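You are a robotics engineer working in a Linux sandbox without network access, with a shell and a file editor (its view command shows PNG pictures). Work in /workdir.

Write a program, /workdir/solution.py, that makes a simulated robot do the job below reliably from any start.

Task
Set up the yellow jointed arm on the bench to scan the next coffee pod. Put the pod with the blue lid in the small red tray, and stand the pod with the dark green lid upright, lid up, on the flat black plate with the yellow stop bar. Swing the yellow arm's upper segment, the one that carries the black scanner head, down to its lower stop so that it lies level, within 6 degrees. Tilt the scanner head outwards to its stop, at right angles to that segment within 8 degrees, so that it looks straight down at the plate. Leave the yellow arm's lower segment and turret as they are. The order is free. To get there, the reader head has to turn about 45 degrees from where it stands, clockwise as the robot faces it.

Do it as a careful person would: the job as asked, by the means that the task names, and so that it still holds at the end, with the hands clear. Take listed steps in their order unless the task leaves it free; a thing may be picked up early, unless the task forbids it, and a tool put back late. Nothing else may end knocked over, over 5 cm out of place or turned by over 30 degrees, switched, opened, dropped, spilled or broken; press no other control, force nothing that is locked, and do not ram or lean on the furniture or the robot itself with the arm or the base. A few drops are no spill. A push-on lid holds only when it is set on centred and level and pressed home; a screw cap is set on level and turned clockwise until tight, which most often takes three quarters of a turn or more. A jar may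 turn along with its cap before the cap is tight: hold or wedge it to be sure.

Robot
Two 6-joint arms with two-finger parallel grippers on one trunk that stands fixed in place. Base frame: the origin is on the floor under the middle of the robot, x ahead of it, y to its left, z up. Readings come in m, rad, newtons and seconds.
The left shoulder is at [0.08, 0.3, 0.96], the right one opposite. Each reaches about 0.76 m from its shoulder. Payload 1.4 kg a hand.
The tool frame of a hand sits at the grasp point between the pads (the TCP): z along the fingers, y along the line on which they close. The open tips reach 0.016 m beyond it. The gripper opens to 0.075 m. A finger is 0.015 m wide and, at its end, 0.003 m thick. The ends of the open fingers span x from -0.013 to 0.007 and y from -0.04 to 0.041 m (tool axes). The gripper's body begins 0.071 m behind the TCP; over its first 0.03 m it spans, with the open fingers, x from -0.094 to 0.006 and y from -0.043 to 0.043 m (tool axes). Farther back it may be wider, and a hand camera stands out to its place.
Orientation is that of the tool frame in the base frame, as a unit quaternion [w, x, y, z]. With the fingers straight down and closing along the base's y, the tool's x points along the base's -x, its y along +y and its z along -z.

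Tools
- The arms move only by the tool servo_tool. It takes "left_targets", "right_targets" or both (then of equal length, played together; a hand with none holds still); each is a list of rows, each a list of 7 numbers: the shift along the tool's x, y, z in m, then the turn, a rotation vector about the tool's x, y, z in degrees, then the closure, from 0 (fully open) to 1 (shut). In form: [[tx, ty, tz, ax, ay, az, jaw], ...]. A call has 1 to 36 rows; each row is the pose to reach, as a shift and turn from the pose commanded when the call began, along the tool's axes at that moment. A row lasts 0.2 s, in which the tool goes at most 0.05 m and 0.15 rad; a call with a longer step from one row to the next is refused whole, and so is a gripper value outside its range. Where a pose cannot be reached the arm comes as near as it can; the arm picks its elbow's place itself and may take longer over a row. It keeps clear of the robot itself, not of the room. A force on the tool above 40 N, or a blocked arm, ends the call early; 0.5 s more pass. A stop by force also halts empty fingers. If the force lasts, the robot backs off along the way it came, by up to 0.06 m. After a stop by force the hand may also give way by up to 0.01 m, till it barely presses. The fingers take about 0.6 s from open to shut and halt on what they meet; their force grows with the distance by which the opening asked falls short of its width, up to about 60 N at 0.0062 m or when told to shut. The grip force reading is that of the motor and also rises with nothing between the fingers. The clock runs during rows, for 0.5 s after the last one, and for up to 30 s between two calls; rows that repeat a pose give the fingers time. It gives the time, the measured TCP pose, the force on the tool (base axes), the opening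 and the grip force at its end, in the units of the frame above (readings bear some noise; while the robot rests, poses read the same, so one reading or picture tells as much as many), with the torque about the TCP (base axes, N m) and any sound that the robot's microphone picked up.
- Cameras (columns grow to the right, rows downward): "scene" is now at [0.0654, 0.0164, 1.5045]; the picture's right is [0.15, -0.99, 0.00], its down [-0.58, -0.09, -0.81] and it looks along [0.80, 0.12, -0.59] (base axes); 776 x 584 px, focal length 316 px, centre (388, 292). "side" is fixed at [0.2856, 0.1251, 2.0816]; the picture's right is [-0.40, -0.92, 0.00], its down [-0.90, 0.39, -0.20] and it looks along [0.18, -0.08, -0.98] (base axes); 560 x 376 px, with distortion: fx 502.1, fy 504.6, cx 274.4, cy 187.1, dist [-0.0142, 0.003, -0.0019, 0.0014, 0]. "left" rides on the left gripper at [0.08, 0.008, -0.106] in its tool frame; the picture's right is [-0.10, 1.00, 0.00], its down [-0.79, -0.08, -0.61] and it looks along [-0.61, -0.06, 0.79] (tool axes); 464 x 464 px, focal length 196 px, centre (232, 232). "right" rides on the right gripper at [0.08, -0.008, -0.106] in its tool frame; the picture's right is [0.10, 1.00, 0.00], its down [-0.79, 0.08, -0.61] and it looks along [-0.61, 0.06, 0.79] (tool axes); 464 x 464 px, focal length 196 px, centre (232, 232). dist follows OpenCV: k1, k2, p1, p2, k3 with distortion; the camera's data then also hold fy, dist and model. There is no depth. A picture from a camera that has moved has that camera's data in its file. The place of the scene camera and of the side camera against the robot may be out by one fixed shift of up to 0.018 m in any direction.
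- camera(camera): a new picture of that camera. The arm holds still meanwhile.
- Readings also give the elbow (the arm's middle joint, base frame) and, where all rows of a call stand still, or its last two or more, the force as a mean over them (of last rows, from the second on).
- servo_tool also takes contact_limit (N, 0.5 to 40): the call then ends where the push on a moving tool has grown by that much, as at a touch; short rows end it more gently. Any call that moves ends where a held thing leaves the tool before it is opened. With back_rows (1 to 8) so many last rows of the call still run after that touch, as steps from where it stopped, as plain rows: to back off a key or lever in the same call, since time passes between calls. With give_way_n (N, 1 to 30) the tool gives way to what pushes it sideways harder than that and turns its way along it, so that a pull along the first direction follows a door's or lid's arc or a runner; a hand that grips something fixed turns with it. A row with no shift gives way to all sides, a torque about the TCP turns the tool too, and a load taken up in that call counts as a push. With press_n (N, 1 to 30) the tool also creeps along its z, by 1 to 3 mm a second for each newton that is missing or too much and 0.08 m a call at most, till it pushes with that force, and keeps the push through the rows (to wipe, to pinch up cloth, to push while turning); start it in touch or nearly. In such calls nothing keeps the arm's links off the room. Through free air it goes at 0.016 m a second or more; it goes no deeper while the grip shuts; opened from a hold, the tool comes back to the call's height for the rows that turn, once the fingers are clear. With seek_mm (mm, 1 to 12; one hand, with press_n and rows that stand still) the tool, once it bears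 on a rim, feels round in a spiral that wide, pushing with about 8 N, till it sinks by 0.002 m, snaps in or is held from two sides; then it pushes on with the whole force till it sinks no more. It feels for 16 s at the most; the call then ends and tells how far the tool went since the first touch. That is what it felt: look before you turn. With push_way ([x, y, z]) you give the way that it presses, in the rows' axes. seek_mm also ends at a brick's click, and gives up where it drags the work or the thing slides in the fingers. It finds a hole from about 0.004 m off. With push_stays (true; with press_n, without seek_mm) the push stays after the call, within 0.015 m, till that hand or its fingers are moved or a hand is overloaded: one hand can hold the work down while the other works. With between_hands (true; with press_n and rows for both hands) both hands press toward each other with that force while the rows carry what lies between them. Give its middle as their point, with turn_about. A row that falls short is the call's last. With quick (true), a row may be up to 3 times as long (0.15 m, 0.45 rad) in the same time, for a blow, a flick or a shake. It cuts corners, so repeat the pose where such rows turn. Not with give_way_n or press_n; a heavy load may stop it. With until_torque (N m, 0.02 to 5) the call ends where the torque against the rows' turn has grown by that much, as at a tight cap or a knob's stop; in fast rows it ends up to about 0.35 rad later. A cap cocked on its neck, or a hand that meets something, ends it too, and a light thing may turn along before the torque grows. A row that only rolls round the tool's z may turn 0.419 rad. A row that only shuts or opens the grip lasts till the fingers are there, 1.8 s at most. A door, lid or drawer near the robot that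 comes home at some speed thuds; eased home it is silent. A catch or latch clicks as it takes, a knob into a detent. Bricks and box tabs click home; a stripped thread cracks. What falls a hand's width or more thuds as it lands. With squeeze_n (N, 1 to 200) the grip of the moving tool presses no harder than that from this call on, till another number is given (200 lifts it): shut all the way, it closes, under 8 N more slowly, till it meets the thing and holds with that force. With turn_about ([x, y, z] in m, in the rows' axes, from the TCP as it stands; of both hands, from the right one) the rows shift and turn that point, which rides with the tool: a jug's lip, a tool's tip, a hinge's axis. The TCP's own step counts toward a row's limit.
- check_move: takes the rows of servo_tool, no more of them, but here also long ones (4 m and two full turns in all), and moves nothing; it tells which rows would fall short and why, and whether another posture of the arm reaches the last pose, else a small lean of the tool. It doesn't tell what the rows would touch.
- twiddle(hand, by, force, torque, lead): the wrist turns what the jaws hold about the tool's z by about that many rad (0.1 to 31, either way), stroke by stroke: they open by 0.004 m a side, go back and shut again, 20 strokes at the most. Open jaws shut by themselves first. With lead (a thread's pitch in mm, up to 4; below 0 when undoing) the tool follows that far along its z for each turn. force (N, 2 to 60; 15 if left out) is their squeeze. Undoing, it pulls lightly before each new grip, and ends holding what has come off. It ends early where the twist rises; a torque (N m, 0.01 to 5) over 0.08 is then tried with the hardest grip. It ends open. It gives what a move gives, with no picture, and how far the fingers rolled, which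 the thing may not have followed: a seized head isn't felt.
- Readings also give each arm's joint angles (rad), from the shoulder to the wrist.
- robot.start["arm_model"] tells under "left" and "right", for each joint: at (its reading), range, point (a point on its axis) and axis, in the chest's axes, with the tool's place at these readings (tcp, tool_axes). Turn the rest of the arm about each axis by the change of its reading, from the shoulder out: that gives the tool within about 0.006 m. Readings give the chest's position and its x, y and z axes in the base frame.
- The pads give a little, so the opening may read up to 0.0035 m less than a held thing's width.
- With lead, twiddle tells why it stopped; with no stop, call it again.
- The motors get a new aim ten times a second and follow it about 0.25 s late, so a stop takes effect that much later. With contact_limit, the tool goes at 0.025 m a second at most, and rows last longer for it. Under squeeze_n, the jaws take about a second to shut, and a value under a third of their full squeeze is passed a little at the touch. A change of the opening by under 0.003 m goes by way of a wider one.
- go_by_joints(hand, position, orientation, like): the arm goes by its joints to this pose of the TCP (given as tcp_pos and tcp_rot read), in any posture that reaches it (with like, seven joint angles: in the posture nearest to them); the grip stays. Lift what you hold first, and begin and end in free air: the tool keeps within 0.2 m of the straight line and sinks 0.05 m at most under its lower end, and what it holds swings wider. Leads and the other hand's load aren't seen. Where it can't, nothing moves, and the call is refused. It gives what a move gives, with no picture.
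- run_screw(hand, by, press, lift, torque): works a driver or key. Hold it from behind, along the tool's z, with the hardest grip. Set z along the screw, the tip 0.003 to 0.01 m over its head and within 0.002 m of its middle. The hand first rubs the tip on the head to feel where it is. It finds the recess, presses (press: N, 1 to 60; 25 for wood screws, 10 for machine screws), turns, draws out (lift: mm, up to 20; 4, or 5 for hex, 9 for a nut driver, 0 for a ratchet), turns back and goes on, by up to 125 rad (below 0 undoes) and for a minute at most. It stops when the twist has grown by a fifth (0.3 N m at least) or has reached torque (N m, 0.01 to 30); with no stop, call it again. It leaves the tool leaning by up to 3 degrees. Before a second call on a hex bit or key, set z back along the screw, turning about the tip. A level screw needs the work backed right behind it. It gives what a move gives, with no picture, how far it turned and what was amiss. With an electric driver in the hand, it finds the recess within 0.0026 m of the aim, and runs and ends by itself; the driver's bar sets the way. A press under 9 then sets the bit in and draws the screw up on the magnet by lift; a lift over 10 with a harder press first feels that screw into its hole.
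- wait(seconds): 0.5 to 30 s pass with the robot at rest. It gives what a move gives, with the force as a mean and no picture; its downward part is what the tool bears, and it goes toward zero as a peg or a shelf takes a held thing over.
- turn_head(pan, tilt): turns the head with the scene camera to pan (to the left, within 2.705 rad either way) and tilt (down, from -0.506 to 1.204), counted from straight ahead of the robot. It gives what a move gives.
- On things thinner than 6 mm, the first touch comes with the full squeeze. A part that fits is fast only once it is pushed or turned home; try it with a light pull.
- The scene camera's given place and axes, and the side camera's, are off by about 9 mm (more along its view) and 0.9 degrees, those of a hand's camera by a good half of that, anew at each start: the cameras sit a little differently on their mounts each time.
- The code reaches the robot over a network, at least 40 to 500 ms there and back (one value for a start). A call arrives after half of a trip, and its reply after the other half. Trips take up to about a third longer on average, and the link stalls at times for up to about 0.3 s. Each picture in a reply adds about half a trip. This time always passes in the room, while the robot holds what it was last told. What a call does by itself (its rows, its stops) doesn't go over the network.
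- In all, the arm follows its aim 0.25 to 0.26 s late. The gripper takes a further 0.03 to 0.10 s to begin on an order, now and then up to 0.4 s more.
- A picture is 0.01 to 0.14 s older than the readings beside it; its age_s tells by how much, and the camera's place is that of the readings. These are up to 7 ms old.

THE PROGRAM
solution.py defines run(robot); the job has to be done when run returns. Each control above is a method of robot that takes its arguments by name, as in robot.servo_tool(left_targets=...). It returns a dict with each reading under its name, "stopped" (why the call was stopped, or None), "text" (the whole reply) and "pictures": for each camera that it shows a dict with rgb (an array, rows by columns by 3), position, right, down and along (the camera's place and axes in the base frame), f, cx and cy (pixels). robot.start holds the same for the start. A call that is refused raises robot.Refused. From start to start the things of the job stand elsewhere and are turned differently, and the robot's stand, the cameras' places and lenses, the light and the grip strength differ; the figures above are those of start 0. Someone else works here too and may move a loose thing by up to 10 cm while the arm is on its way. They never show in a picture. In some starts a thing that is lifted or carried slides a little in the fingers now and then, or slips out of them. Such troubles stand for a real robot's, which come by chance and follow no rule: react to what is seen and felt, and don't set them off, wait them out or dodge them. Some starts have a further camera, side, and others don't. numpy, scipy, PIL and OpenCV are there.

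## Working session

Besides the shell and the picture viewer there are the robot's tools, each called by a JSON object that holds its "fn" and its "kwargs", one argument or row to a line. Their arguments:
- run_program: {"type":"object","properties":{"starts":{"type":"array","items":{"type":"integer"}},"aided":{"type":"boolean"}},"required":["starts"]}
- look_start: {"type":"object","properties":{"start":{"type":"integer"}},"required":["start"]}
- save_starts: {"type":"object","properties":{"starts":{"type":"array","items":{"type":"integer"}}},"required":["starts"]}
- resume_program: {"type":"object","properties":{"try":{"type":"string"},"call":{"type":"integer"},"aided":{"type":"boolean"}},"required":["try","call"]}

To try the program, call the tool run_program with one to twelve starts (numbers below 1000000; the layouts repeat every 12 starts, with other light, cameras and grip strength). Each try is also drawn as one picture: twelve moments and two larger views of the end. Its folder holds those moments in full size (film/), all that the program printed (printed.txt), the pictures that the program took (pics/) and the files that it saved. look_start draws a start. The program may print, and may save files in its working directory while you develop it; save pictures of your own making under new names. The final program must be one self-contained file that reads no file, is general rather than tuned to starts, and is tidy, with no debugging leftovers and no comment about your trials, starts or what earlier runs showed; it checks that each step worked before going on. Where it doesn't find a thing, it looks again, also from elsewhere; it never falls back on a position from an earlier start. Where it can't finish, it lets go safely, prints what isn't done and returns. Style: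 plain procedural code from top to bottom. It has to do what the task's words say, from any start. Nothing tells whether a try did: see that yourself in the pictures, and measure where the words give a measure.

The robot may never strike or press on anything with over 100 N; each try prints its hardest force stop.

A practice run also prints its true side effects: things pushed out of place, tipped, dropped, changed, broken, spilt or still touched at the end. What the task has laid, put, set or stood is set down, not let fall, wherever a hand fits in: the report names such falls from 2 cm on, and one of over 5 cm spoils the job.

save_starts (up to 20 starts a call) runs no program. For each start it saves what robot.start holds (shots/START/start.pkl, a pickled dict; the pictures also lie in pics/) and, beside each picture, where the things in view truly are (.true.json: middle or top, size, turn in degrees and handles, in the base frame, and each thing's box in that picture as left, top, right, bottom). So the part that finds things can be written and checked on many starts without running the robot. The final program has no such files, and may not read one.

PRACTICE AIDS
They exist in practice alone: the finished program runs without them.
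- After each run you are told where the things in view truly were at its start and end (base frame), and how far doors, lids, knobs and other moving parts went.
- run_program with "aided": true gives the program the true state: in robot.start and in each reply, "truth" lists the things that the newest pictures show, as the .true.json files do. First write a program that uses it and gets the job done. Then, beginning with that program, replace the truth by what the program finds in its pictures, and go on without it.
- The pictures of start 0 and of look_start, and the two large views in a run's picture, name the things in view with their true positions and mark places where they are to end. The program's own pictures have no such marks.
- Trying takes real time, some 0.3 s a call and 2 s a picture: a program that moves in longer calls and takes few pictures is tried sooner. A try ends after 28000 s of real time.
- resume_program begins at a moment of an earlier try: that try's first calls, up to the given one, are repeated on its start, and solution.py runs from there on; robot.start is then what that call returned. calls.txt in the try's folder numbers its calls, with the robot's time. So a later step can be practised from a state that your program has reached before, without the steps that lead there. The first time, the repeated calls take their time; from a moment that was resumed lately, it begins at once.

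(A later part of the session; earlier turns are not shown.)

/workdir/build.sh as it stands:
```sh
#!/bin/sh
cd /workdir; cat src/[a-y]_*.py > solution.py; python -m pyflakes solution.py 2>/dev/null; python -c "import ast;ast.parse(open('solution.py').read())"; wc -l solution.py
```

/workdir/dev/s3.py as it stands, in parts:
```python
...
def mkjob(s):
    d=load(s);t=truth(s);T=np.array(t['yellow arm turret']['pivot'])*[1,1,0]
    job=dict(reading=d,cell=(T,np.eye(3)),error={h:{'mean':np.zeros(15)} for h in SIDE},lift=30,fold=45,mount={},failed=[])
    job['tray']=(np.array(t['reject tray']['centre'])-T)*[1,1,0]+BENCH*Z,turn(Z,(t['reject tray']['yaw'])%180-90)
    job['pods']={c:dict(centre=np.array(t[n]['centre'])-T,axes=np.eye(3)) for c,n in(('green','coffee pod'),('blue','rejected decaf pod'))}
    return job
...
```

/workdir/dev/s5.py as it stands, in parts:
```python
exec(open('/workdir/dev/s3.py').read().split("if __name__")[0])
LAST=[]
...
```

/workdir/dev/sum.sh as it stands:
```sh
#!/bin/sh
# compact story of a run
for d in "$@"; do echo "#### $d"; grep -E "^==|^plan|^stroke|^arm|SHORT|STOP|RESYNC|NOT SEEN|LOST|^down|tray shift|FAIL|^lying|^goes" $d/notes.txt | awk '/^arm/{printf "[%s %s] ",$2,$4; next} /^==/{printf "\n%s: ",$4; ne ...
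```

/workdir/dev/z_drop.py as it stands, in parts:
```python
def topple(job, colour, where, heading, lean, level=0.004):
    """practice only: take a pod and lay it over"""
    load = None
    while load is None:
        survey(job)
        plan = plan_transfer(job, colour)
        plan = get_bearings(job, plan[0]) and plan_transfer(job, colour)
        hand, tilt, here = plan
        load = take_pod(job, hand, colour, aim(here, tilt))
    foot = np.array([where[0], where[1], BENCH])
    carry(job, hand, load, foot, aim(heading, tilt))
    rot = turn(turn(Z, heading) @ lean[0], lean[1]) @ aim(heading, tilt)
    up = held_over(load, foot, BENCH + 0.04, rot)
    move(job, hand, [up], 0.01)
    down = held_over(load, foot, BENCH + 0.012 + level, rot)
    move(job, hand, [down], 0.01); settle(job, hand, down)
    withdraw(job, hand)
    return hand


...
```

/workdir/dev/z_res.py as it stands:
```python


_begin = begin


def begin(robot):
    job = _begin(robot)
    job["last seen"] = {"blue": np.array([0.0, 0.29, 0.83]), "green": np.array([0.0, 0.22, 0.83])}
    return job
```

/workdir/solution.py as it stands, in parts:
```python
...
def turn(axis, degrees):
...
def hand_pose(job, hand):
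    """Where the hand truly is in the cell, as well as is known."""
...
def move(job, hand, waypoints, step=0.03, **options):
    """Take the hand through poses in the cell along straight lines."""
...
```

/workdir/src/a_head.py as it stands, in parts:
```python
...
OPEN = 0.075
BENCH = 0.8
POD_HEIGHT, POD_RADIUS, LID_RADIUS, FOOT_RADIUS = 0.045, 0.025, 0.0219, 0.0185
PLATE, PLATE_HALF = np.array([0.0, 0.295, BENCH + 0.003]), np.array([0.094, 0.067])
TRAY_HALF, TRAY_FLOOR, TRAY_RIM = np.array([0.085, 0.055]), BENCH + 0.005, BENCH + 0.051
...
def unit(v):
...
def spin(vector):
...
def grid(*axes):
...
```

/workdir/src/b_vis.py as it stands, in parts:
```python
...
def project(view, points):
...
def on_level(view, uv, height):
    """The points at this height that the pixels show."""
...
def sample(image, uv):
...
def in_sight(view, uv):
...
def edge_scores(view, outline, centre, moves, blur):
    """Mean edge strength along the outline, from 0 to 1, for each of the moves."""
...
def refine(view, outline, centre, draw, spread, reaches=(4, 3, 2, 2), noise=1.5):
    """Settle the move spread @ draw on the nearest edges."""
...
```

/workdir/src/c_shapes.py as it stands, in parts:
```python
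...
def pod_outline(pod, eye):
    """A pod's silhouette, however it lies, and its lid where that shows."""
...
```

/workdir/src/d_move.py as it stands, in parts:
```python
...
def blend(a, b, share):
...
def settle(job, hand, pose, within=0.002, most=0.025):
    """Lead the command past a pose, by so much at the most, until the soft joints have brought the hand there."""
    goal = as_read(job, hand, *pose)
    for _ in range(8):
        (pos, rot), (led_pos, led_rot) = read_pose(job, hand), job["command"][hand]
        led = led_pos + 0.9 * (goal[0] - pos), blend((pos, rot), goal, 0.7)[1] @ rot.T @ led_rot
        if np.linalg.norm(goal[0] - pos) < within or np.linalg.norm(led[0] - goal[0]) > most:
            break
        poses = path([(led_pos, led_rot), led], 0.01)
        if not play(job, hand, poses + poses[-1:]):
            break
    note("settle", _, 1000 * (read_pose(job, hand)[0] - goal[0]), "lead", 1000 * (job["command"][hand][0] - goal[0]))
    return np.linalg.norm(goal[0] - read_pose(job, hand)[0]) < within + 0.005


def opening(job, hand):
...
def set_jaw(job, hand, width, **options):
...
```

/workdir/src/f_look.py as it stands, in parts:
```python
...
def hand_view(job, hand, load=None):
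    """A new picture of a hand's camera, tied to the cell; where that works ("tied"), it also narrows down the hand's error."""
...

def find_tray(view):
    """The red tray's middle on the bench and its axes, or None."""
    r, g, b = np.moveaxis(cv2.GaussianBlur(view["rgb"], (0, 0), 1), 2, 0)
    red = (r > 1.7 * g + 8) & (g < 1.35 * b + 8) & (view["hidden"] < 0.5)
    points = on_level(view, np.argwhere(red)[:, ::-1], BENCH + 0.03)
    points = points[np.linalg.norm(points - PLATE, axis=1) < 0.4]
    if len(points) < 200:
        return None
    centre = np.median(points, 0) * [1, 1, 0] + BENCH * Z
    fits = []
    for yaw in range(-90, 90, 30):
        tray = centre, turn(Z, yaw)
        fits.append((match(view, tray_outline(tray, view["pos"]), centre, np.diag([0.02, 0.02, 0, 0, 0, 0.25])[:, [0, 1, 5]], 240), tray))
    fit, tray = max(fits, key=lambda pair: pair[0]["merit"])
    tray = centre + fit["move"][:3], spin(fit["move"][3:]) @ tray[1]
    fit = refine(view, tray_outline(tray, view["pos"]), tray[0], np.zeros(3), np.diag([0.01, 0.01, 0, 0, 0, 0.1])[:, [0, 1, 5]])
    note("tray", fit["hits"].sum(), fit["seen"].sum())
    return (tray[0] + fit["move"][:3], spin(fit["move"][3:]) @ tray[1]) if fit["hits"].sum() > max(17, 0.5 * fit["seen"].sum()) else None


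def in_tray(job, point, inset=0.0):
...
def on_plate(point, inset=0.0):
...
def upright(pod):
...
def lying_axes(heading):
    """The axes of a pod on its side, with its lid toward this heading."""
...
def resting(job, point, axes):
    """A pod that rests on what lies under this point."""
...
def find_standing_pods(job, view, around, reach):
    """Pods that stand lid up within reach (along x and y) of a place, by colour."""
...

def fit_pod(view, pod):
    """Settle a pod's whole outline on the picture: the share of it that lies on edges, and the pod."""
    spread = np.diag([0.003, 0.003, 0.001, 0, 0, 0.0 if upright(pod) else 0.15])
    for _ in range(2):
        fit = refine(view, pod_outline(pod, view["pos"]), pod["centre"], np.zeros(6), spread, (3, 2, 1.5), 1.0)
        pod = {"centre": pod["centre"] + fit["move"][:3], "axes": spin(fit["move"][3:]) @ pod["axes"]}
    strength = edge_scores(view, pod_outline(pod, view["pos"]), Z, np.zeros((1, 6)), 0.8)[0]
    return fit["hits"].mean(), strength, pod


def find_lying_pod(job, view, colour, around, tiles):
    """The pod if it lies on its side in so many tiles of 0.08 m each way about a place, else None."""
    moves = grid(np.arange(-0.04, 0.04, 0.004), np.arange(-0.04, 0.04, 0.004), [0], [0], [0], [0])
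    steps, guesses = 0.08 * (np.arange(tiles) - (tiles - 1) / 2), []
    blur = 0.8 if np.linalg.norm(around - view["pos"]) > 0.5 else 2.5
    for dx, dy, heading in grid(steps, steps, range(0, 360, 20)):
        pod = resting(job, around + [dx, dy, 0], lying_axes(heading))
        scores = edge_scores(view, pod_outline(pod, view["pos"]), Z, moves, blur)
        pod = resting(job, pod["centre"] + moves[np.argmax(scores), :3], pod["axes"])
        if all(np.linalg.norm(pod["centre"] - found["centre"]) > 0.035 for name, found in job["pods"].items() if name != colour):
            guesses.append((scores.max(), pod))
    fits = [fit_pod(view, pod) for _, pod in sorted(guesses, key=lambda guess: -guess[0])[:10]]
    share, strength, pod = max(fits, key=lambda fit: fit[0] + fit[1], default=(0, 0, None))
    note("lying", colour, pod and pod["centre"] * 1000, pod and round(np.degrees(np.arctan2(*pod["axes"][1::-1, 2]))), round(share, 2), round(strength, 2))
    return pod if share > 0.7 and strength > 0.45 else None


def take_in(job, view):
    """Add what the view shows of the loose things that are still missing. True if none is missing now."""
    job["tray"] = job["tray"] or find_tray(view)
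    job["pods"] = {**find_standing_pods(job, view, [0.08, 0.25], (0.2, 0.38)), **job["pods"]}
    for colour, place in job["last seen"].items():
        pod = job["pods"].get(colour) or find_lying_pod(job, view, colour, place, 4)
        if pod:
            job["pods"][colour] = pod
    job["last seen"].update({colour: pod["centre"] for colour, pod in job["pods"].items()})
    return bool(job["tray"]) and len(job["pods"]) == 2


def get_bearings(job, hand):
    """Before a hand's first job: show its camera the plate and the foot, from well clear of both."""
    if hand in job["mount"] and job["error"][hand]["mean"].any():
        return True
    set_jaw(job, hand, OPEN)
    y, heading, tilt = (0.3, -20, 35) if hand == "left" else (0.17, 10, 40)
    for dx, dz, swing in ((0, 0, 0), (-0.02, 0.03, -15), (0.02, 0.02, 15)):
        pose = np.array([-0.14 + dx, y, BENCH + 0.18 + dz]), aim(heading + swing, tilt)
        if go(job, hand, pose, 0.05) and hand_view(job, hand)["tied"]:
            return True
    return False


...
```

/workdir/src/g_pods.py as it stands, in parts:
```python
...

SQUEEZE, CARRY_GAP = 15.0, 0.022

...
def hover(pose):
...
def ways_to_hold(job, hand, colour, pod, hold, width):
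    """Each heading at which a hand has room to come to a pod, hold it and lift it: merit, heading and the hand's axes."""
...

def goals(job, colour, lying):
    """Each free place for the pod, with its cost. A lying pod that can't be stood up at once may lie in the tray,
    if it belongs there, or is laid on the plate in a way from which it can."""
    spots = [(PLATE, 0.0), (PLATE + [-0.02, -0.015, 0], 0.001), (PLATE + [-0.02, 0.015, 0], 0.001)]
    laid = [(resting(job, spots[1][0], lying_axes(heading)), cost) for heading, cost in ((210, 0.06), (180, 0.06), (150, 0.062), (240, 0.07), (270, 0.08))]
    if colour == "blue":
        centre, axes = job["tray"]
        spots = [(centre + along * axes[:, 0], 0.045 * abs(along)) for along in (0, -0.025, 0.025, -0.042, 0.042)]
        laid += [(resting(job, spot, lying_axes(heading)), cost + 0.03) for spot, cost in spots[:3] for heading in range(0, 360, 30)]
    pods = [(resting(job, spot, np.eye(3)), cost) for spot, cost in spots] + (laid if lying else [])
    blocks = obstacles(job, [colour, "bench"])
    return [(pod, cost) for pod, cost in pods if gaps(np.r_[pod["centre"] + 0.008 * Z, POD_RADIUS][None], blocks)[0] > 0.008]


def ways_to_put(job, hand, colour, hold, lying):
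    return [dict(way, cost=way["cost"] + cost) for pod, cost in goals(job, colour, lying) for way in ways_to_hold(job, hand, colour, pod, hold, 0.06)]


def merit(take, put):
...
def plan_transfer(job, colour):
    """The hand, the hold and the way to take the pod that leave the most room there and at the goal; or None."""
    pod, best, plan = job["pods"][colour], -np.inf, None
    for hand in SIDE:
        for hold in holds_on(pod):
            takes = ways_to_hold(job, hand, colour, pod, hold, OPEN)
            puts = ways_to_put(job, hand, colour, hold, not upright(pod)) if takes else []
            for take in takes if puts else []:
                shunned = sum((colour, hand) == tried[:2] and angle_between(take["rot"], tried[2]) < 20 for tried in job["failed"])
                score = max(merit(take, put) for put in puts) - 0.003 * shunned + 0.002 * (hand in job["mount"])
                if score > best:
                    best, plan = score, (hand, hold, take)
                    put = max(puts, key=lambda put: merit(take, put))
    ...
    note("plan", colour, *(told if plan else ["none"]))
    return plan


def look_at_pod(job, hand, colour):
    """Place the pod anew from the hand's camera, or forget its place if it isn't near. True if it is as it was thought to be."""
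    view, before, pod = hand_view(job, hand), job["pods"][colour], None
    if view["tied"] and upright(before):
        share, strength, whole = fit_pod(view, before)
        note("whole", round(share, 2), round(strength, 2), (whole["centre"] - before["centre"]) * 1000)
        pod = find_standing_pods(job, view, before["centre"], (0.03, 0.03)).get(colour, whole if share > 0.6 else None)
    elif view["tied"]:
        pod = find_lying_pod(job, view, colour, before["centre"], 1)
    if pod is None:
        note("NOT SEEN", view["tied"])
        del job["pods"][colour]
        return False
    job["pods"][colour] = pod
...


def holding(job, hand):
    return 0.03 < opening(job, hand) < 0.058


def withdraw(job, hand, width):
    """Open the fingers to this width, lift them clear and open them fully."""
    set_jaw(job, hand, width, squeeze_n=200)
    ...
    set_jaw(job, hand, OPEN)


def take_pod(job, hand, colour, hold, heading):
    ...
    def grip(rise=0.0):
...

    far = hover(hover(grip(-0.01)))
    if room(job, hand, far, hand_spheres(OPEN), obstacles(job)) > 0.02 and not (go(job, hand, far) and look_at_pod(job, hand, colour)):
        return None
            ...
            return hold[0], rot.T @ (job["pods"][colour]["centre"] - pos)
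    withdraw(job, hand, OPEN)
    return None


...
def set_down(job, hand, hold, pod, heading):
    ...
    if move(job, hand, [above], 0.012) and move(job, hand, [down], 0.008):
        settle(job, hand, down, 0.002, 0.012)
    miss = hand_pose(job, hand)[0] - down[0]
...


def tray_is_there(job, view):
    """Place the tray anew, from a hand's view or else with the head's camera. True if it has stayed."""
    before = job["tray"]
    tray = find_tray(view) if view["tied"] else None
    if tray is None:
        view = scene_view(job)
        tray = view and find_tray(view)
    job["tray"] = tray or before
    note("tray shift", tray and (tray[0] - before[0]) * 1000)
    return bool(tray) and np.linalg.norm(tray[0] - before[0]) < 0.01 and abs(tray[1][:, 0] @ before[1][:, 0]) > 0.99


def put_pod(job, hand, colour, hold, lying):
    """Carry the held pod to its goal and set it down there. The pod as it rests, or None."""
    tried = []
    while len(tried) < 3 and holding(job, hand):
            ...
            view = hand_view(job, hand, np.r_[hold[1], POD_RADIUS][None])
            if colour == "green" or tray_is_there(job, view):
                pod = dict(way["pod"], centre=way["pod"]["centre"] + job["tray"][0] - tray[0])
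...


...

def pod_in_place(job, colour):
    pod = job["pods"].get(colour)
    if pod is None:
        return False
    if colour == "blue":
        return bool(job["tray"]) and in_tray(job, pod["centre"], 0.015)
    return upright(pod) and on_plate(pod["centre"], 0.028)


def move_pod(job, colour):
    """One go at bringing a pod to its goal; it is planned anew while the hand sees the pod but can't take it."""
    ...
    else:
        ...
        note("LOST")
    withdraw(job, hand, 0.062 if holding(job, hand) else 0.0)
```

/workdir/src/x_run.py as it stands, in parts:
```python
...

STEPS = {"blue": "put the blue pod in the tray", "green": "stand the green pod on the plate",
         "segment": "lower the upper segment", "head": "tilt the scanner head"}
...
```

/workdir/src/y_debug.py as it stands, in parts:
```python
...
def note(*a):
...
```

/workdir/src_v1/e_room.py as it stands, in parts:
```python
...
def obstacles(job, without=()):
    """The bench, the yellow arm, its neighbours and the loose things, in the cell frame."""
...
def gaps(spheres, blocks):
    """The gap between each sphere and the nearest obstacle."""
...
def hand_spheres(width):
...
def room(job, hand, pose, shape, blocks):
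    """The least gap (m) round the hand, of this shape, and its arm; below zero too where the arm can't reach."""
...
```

```bash
cd /workdir && python - <<'E'
def sub(f,a,b):
    s=open(f).read(); assert s.count(a)==1,(f,a,s.count(a)); open(f,'w').write(s.replace(a,b))
def between(f,a,b,new):
    s=open(f).read(); i=s.index(a); j=s.index(b,i); open(f,'w').write(s[:i]+new+s[j:])
sub('src/d_move.py','''        led = led_pos + 0.9 * (goal[0] - pos), blend((pos, rot), goal, 0.7)[1] @ rot.T @ led_rot
        if np.linalg.norm(goal[0] - pos) < within or np.linalg.norm(led[0] - goal[0]) > most:
            break
''','''        if np.linalg.norm(goal[0] - pos) < within or np.linalg.norm(led_pos - goal[0]) > 0.99 * most:
            break
        lead = led_pos - goal[0] + 0.9 * (goal[0] - pos)
        led = goal[0] + unit(lead) * min(np.linalg.norm(lead), most), blend((pos, rot), goal, 0.7)[1] @ rot.T @ led_rot
''')
f='src/g_pods.py'
sub(f,'settle(job, hand, down, 0.002, 0.012)','settle(job, hand, down)')
between(f,'def goals(','def ways_to_put','''def goals(job, colour, lying):
    """Each free place for the pod, with its cost. A lying pod that can't be stood up there at once is stood on the plate,
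    or laid there in a way from which it can be stood up."""
    spots, second_best = [(PLATE, 0.0), (PLATE + [-0.02, -0.015, 0], 0.001), (PLATE + [-0.02, 0.015, 0], 0.001)], []
    for heading, cost in ((210, 0.06), (180, 0.06), (150, 0.062), (240, 0.07), (270, 0.08)):
        second_best.append((resting(job, spots[1][0], lying_axes(heading)), cost))
    if colour == "blue":
        centre, axes = job["tray"]
        second_best.append((resting(job, spots[1][0], np.eye(3)), 0.03))
        if not in_tray(job, job["last seen"][colour]):
            second_best += [(resting(job, centre, lying_axes(heading)), 0.1) for heading in range(0, 360, 30)]
        spots = [(centre + along * axes[:, 0], 0.045 * abs(along)) for along in (0, -0.025, 0.025, -0.042, 0.042)]
    pods = [(resting(job, spot, np.eye(3)), cost) for spot, cost in spots] + (second_best if lying else [])
    blocks = obstacles(job, [colour, "bench"])
    return [(pod, cost) for pod, cost in pods if gaps(np.r_[pod["centre"] + 0.008 * Z, POD_RADIUS][None], blocks)[0] > 0.008]


''')
between(f,'    view, before, pod = hand_view','    if pod is None:\n        note("NOT','''    view, before, pod = hand_view(job, hand), job["pods"][colour], None
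    if view["tied"]:
        pod = fit_pod(view, before)
        if upright(before):
            pod = find_standing_pods(job, view, before["centre"], (0.03, 0.03)).get(colour, pod)
        elif pod is None:
            pod = find_lying_pod(job, view, colour, before["centre"], 1)
''')
between(f,'def tray_is_there','def put_pod','''def tray_is_there(job, view):
    """Place the tray anew from a hand's view. True if it has stayed; where its edges don't show, its red must."""
    (centre, axes), tray = job["tray"], view["tied"] and find_tray(view)
    if tray:
        job["tray"] = tray
        note("tray shift", (tray[0] - centre) * 1000)
        return np.linalg.norm(tray[0] - centre) < 0.01 and abs(tray[1][:, 0] @ axes[:, 0]) > 0.99
    mouth = grid(np.linspace(-0.85, 0.85, 11), np.linspace(-0.8, 0.8, 7), [1]) * [*TRAY_HALF, TRAY_RIM - BENCH]
    uv = project(view, centre + mouth @ axes.T)
    red = sample(red_parts(view).astype(np.float32), uv)[in_sight(view, uv)]
    note("tray shift red", red.sum(), len(red))
    return red.sum() > 0.85 * max(len(red), 20)


''')
sub(f,'if colour == "green" or tray_is_there(job, view):','if not in_tray(job, way["pod"]["centre"]) or tray_is_there(job, view):')
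between(f,'def pod_in_place','def move_pod','''def pod_in_place(job, colour):
    pod = job["pods"].get(colour)
    if pod is None or not upright(pod):
        return False
    return on_plate(pod["centre"], 0.028) if colour == "green" else bool(job["tray"]) and in_tray(job, pod["centre"], 0.015)


''')
f='src/f_look.py'
sub(f,'''def find_tray(view):
    """The red tray's middle on the bench and its axes, or None."""
    r, g, b = np.moveaxis(cv2.GaussianBlur(view["rgb"], (0, 0), 1), 2, 0)
    red = (r > 1.7 * g + 8) & (g < 1.35 * b + 8) & (view["hidden"] < 0.5)
    points = on_level(view, np.argwhere(red)[:, ::-1], BENCH + 0.03)
''','''def red_parts(view):
    r, g, b = np.moveaxis(cv2.GaussianBlur(view["rgb"], (0, 0), 1), 2, 0)
    return (r > 1.7 * g + 8) & (g < 1.35 * b + 8) & (view["hidden"] < 0.5)


def find_tray(view):
    """The red tray's middle on the bench and its axes, or None."""
    points = on_level(view, np.argwhere(red_parts(view))[:, ::-1], BENCH + 0.03)
''')
between(f,'def fit_pod','def get_bearings','''def fit_pod(view, pod):
    """The pod with its whole outline settled on the picture's edges, or None if it doesn't lie on them."""
    spread = np.diag([0.003, 0.003, 0.001, 0, 0, 0.0 if upright(pod) else 0.15])
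    for _ in range(2):
        fit = refine(view, pod_outline(pod, view["pos"]), pod["centre"], np.zeros(6), spread, (3, 2, 1.5), 1.0)
        pod = {"centre": pod["centre"] + fit["move"][:3], "axes": spin(fit["move"][3:]) @ pod["axes"]}
    seen = max(fit["seen"].mean(), 0.7)
    strength = edge_scores(view, pod_outline(pod, view["pos"]), Z, np.zeros((1, 6)), 0.8)[0]
    note("whole", pod["centre"] * 1000, round(np.degrees(np.arctan2(*pod["axes"][1::-1, 2]))), round(fit["hits"].mean() / seen, 2), round(strength / seen, 2))
    return pod if fit["hits"].mean() > 0.72 * seen and strength > 0.48 * seen else None


def find_lying_pod(job, view, colour, around, tiles):
    """The pod if it lies on its side in so many tiles of 0.08 m each way about a place, else None."""
    moves = grid(np.arange(-0.04, 0.04, 0.004), np.arange(-0.04, 0.04, 0.004), [0], [0], [0], [0])
    steps, guesses = 0.08 * (np.arange(tiles) - (tiles - 1) / 2), []
    blur = 0.8 if np.linalg.norm(around - view["pos"]) > 0.5 else 2.5
    for dx, dy, heading in grid(steps, steps, range(0, 360, 20)):
        pod = resting(job, around + [dx, dy, 0], lying_axes(heading))
        scores = edge_scores(view, pod_outline(pod, view["pos"]), Z, moves, blur)
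        pod = resting(job, pod["centre"] + moves[np.argmax(scores), :3], pod["axes"])
        if all(np.linalg.norm(pod["centre"] - place) > 0.03 for name, place in job["last seen"].items() if name != colour):
            guesses.append((scores.max(), pod))
    fits = (fit_pod(view, pod) for _, pod in sorted(guesses, key=lambda guess: -guess[0])[:6])
    pod = next(filter(None, fits), None)
    note("lying", colour, *([pod["centre"] * 1000, round(np.degrees(np.arctan2(*pod["axes"][1::-1, 2])))] if pod else ["none"]))
    return pod


def take_in(job, view):
    """Add what the view shows of the loose things that are still missing. True if none is missing now."""
    job["tray"] = job["tray"] or find_tray(view)
    job["pods"] = {**find_standing_pods(job, view, [0.08, 0.25], (0.2, 0.38)), **job["pods"]}
    for colour in sorted(("blue", "green"), key=lambda name: name not in job["pods"]):
        pod = job["pods"].get(colour) or colour in job["last seen"] and find_lying_pod(job, view, colour, job["last seen"][colour], 4)
        if pod:
            job["pods"][colour], job["last seen"][colour] = pod, pod["centre"]
    return bool(job["tray"]) and len(job["pods"]) == 2


''')
sub('src/x_run.py','"put the blue pod in the tray"','"stand the blue pod in the tray"')
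sub('dev/s3.py',"mount={},failed=[])","mount={},failed=[]);job['last seen']={'blue':PLATE}")
E
./build.sh; grep -E "^push|^settle|^stroke" runs/013_start2/notes.txt | awk '/stroke.*30, 116/{p=1} p' | head -24 | cut -c1-130; grep -n "camera" runs/013_start2/calls.txt | sed -n '20,45p' | cut -d: -f2 | tr '\n' '|'
```

```text
1257 solution.py
stroke ('right', (30, 116)) 0.0302
settle 1 [0.1, -0.7, -2.2] lead [1.5, 3.8, -0.9]
settle 1 [0.3, -0.3, 1.4] lead [0.3, 5.1, 3.5]
push 9.6667 69.9572 off [-2.2, 0.1, 7.7] lead [2.2, 8.3, -5.6] 0.5485 0.7042
push 11.6 69.9572 off [-0.9, -0.2, 7.1] lead [2.1, 15.6, -19.8] 3.6295 3.083
push 12.5667 69.9572 off [-1.0, -0.2, 6.4] lead [1.8, 23.2, -34.8] 6.8546 3.2289
push 17.4991 69.9572 off [0.1, 2.3, 1.6] lead [0.8, 25.6, -42.5] 8.2888 1.4652
push 29.1245 69.9572 off [1.7, 2.1, 1.4] lead [-0.9, 24.1, -44.6] 8.3001 0.2103
push 60.4953 69.9572 off [-0.3, -2.9, -17.4] lead [-0.4, 8.6, -20.8] 3.3524 4.977
push 69.9572 69.9572 off [-2.3, 2.6, -19.4] lead [1.4, 4.6, -1.6] 0.3647 3.6895
stroke ('right', (20, 112)) 0.0275
settle 1 [1.6, 0.1, -1.0] lead [4.1, 6.2, -2.6]
settle 2 [0.3, 0.3, -1.9] lead [3.5, 6.1, -5.1]
push 9.6667 31.8494 off [0.7, 0.3, 3.1] lead [2.5, 8.4, -6.3] 0.9008 0.6773
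push 11.6 31.8494 off [0.8, 0.3, 3.3] lead [-0.7, 17.6, -11.2] 3.0398 2.4953
push 13.5333 31.8494 off [1.7, 1.0, 2.2] lead [-5.1, 26.1, -15.2] 5.4291 2.4343
push 15.1945 31.8494 off [2.1, 1.8, 2.3] lead [-9.5, 34.4, -19.2] 7.3003 1.8817
push 23.8107 31.8494 off [2.8, 0.8, 0.4] lead [-12.8, 36.9, -20.0] 7.5377 0.4716
push 31.8494 31.8494 off [-0.6, 0.9, -2.3] lead [-12.2, 35.2, -17.7] 6.9673 0.6971
113 142.0 s camera|114 143.3 s camera|118 153.0 s camera|121 157.4 s camera|124 160.7 s camera|129 165.1 s camera|143 183.9 s camera|154 199.5 s camera|157 209.2 s camera|160 212.1 s camera|165 217.1 s camera|181 233.6 s camera|192 247.3 s camera|196 259.6 s camera|199 265.0 s camera|202 267.7 s camera|207 272.1 s camera|221 288.4 s camera|234 304.7 s camera|237 315.3 s camera|240 318.3 s camera|245 322.8 s camera|259 339.5 s camera|260 340.6 s camera|265 345.1 s camera|266 346.4 s camera|
```

```bash
cd /workdir && sed -i 's/job\["last seen"\] = .*/job["last seen"] = {"blue": np.array([0.0, 0.43, 0.83]), "green": np.array([0.0, 0.295, 0.83])}/' dev/z_res.py && cat >> dev/z_res.py <<'E'


def lower_segment(job):
    raise SystemExit
E
./build.sh && cat dev/z_res.py >> solution.py
```

```text
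1257 solution.py
```

{"fn": "resume_program", "kwargs": {
  "try": "013_start2",
  "call": 192
}}

```text
start 2: the program ran to its end; ended at 379 s after 95 calls; force stops 0; side effects: reject tipped; picture: runs/014_start2/film.png
truly, at the start (base frame, m): rejected decaf pod middle [0.585, 0.094, 0.825], turned 37.0 degrees; reject tray top [0.57, 0.2, 0.803], turned 90.0 degrees; coffee pod middle [0.635, -0.102, 0.822], turned 97.0 degrees; reading nest top [0.562, 0.065, 0.803], turned 90.0 degrees; yellow arm upper segment middle [0.556, -0.12, 1.224], turned to 30.0 degrees (shut 0.0, open 60.0); reader head middle [0.559, 0.024, 1.282], turned to 45.0 degrees (shut 0.0, open 45.0); leak tester lid middle [0.545, 0.35, 0.896], turned to -0.0 degrees (shut 0.0, open 105.0); yellow arm turret middle [0.553, -0.23, 0.912], turned to 0.0 degrees (shut 0.0, open -70.0); reject tray middle [0.57, 0.2, 0.825], turned 90.0 degrees; leak tester catch middle [0.621, 0.35, 0.879], turned to 0.0 degrees (shut 0.0, open 90.0); yellow arm lower segment middle [0.56, -0.208, 1.053], turned to -0.0 degrees (shut 0.0, open -20.0); read button middle [0.651, -0.27, 0.84], slid to -0.0 (shut 0.0, open 0.004); leak test button middle [0.663, 0.4, 0.866], slid to -0.0 (shut 0.0, open 0.004); check scale middle [0.572, 0.555, 0.809], turned 90.0 degrees; rear case flap middle [0.493, -0.578, 1.026], turned to 104.0 degrees (shut 0.0, open 150.0); right case flap middle [0.68, -0.453, 1.032], turned to 98.0 degrees (shut 0.0, open 150.0)
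truly, at the end (base frame, m): rejected decaf pod middle [0.564, 0.208, 0.826], turned 97.0 degrees; reject tray top [0.567, 0.207, 0.803], turned 90.0 degrees; coffee pod middle [0.54, 0.049, 0.825], turned 127.0 degrees; reading nest top [0.562, 0.065, 0.803], turned 90.0 degrees; yellow arm upper segment middle [0.556, -0.12, 1.224], turned to 30.0 degrees (shut 0.0, open 60.0); reader head middle [0.559, 0.024, 1.282], turned to 45.0 degrees (shut 0.0, open 45.0); leak tester lid middle [0.545, 0.35, 0.896], turned to -0.0 degrees (shut 0.0, open 105.0); yellow arm turret middle [0.553, -0.23, 0.912], turned to 0.0 degrees (shut 0.0, open -70.0); yellow arm lower segment middle [0.56, -0.208, 1.053], turned to -0.0 degrees (shut 0.0, open -20.0); rear case flap middle [0.493, -0.578, 1.026], turned to 104.0 degrees (shut 0.0, open 150.0); reject tray middle [0.567, 0.207, 0.825], turned 90.0 degrees; leak tester catch middle [0.621, 0.35, 0.879], turned to 0.0 degrees (shut 0.0, open 90.0); check scale middle [0.572, 0.555, 0.809], turned 90.0 degrees; read button middle [0.651, -0.27, 0.84], slid to -0.0 (shut 0.0, open 0.004); leak test button middle [0.663, 0.4, 0.866], slid to -0.0 (shut 0.0, open 0.004); right case flap middle [0.68, -0.453, 1.032], turned to 98.0 degrees (shut 0.0, open 150.0)
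truly, parts that move: yellow arm upper segment turns from 0 (shut) to 60 (open) degrees: 30 at the start, 30 to 30 on the way, 30 at the end; reader head turns from 0 (shut) to 45 (open) degrees: 45 at the start, 45 to 45 on the way, 45 at the end; leak tester lid turns from 0 (shut) to 105 (open) degrees: -0 at the start, -0 to -0 on the way, -0 at the end; yellow arm turret turns from 0 (shut) to -70 (open) degrees: 0 at the start, 0 to 0 on the way, 0 at the end; leak tester catch turns from 0 (shut) to 90 (open) degrees: 0 at the start, 0 to 0 on the way, 0 at the end; yellow arm lower segment turns from 0 (shut) to -20 (open) degrees: -0 at the start, -0 to -0 on the way, -0 at the end; read button slides from 0 (shut) to 4 (open) mm: -0 at the start, -0 to -0 on the way, -0 at the end; leak test button slides from 0 (shut) to 4 (open) mm: -0 at the start, -0 to -0 on the way, -0 at the end
```

```bash
cd /workdir && dev/sum.sh runs/014_start2 | sed 's/lying \(blue\|green\) /L\1/g' | cut -c1-700
```

```text
#### runs/014_start2
Lblue[33.2, 280.7, 825.2] -17 | Lgreen[2.5, 437.9, 827.4] -27 | [30.0 44.2] 
blue: plan blue right 90 axial 50 50 6 7 False | plan blue right 90 axial 50 50 6 7 False | down [2.9, 2.2, 5.5] | Lblue[-11.2, 290.7, 825.2] -88 | Lgreen[11.8, 434.6, 827.6] -22 | [29.9 43.9] 
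blue: plan blue right 45  10 20 7 17 True | down [0.1, -1.6, -1.0] | Lblue[2.7, 437.8, 827.6] -28 | [30.0 44.1] 
blue: plan blue none | Lblue[2.6, 437.8, 827.5] -27 | [29.9 44.0] 
blue: plan blue none | Lblue[2.7, 437.8, 827.6] -27 | [29.9 44.0] 
blue: plan blue none | Lblue[2.6, 437.9, 827.5] -26 | [30.0 44.1] 
blue: plan blue none | Lblue[2.7, 437.8, 827.6] -26 | [30.0 44.1] 
segment: 
```

```bash
cd /workdir && cat > dev/ed.py <<'E'
def sub(f,a,b):
    f='/workdir/src/'+f
    s=open(f).read(); assert s.count(a)==1,(f,a,s.count(a)); open(f,'w').write(s.replace(a,b))
def between(f,a,b,new):
    f='/workdir/src/'+f
    s=open(f).read(); i=s.index(a); j=s.index(b,i) if b else len(s); open(f,'w').write(s[:i]+new+s[j:])
E
python - <<'E'
exec(open('dev/ed.py').read())
sub('f_look.py','''        if all(np.linalg.norm(pod["centre"] - place) > 0.03 for name, place in job["last seen"].items() if name != colour):
''','''        if all(np.linalg.norm(pod["centre"] - place) > (0.03 if name in job["pods"] else np.linalg.norm(pod["centre"] - around))
               for name, place in job["last seen"].items() if name != colour):
''')
f='g_pods.py'
sub(f,'SQUEEZE, CARRY_GAP = 15.0, 0.022','SQUEEZE, CARRY_GAP, AJAR = 15.0, 0.022, 0.061')
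sub(f,'ways_to_hold(job, hand, colour, pod, hold, 0.06)]','ways_to_hold(job, hand, colour, pod, hold, AJAR)]')
sub(f,'takes = ways_to_hold(job, hand, colour, pod, hold, OPEN)','takes = ways_to_hold(job, hand, colour, pod, hold, OPEN if upright(pod) else AJAR)')
sub(f,'''    far = hover(hover(grip(-0.01)))
''','''    far, width = hover(hover(grip(-0.01))), OPEN if upright(job["pods"][colour]) else AJAR
    if abs(opening(job, hand) - width) > 0.005:
        set_jaw(job, hand, width)
''')
sub(f,'room(job, hand, far, hand_spheres(OPEN), obstacles(job))','room(job, hand, far, hand_spheres(width), obstacles(job))')
sub(f,'''    withdraw(job, hand, OPEN)
    return None''','''    withdraw(job, hand, width)
    return None''')
sub(f,'withdraw(job, hand, 0.062 if holding','withdraw(job, hand, AJAR if holding')
sub(f,'return 0.03 < opening(job, hand) < 0.058','return 0.03 < opening(job, hand) < 0.056')
E
./build.sh; export OMP_NUM_THREADS=1 OPENBLAS_NUM_THREADS=1; time python dev/s4.py 1 3 | cut -c1-60 | paste - - -
cat > dev/s6.py <<'E'
exec(open('/workdir/dev/s3.py').read().split("if __name__")[0])
LAST=[]
def note(*a): LAST[:]=a
rng=np.random.default_rng(0)
for s in range(12):
    o=''
    for k in range(6):
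        job=mkjob(s);c,ax=job['tray'];p=c+ax@(rng.uniform(-1,1,3)*[0.045,0.015,0])
        job['pods']['blue']=resting(job,p,lying_axes(rng.uniform(0,360)));job['last seen']['blue']=p;pl=plan_transfer(job,'blue')
        o+='%14s'%('%s%d%s:%d/%d%s'%(LAST[2][0],LAST[3],LAST[4][:1],LAST[7],LAST[8],'U' if LAST[9] else '') if pl else '-')
    print(s,o)
E
python dev/s6.py | sed 's/   */  /g'
```

```text
1260 solution.py
blue none 7 laid 19 of 36 max time 7.6	   4 blue [ 53. 357.] 91 ['none'] 0.5	   5 blue [ 20. 306.] 70 ['none'] 0.5
   7 blue [-22. 321.] 27 ['none'] 0.6	   7 blue [  7. 304.] 159 ['none'] 0.5	   9 blue [-37. 340.] 92 ['none'] 0.6
   9 blue [ 13. 343.] 141 ['none'] 0.5	   10 blue [ 73. 344.] -28 ['none'] 0.5	green none 2 laid 15 of 36 max time 4.1
   5 green [ 49. 187.] 30 ['none'] 0.8	   7 green [ -1. 209.] 27 ['none'] 0.7	
0  -  l75:6/16U  -  -  -  -
1  l90a:10/10  l90a:5/5  l90a:5/5  -  l-70:6/14  l-40:4/6U
2  -  -  -  -  l90a:5/8  l90a:4/8
3  l90a:5/8  -  l90a:4/8  l90a:8/8  l90:5/4  l90:4/4
4  -  -  l90a:5/8  -  -  -
5  -  -  l-70:5/8  -  -  -
6  -  l90a:5/9  -  -  l90a:12/8  -
7  -  -  -  -  -  -
8  -  -  l110:3/7  -  -  -
9  l75:3/16U  l90a:5/8  -  l-40:4/6U  -  l90a:5/8
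10  -  l90a:8/8  -  -  -  l110:5/7
11  -  -  l100:3/13  l90a:11/11  l90a:10/11  l-90:8/15
real	0m34.504s
user	1m7.194s
sys	0m0.164s
```

```bash
cd /workdir && python - <<'E'
exec(open('dev/ed.py').read())
sub('g_pods.py','(240, 0.07), (270, 0.08)):','(240, 0.07), (270, 0.08), (300, 0.09), (60, 0.09)):')
E
cat > dev/z_slip.py <<'E'


_go, DROPPED = go, []


def go(job, hand, goal, margin=0.03, load=None, step=0.03):
    colour = "blue" if "blue" not in job["pods"] else "green"
    if load is not None and colour not in DROPPED:
        DROPPED.append(colour)
        rng = np.random.default_rng(int(abs(job["cell"][0][0]) * 1e6) + len(DROPPED))
        pos, rot = blend(hand_pose(job, hand), goal, rng.uniform(0.15, 0.8))
        _go(job, hand, (pos + 0.004 * Z, turn(rot[:, 1], rng.choice([-12, 12])) @ rot), margin, load, step)
        pos, rot = job["command"][hand]
        d = rot.T @ (unit((goal[0] - hand_pose(job, hand)[0]) * [1, 1, 0]) * 0.006)
        job["reading"] = job["robot"].servo_tool(**{hand + "_targets": [[*map(float, d * k), 0, 0, 0, 0.1] for k in (1, 2, 3)]})
        job["command"][hand] = pos + rot @ (3 * d), rot
        move(job, hand, [(hand_pose(job, hand)[0] + 0.02 * Z, hand_pose(job, hand)[1])])
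        set_jaw(job, hand, 0.0)
        return False
    return _go(job, hand, goal, margin, load, step)


def lower_segment(job):
    raise SystemExit
E
./build.sh && cat dev/z_slip.py >> solution.py
```

```text
1260 solution.py
```

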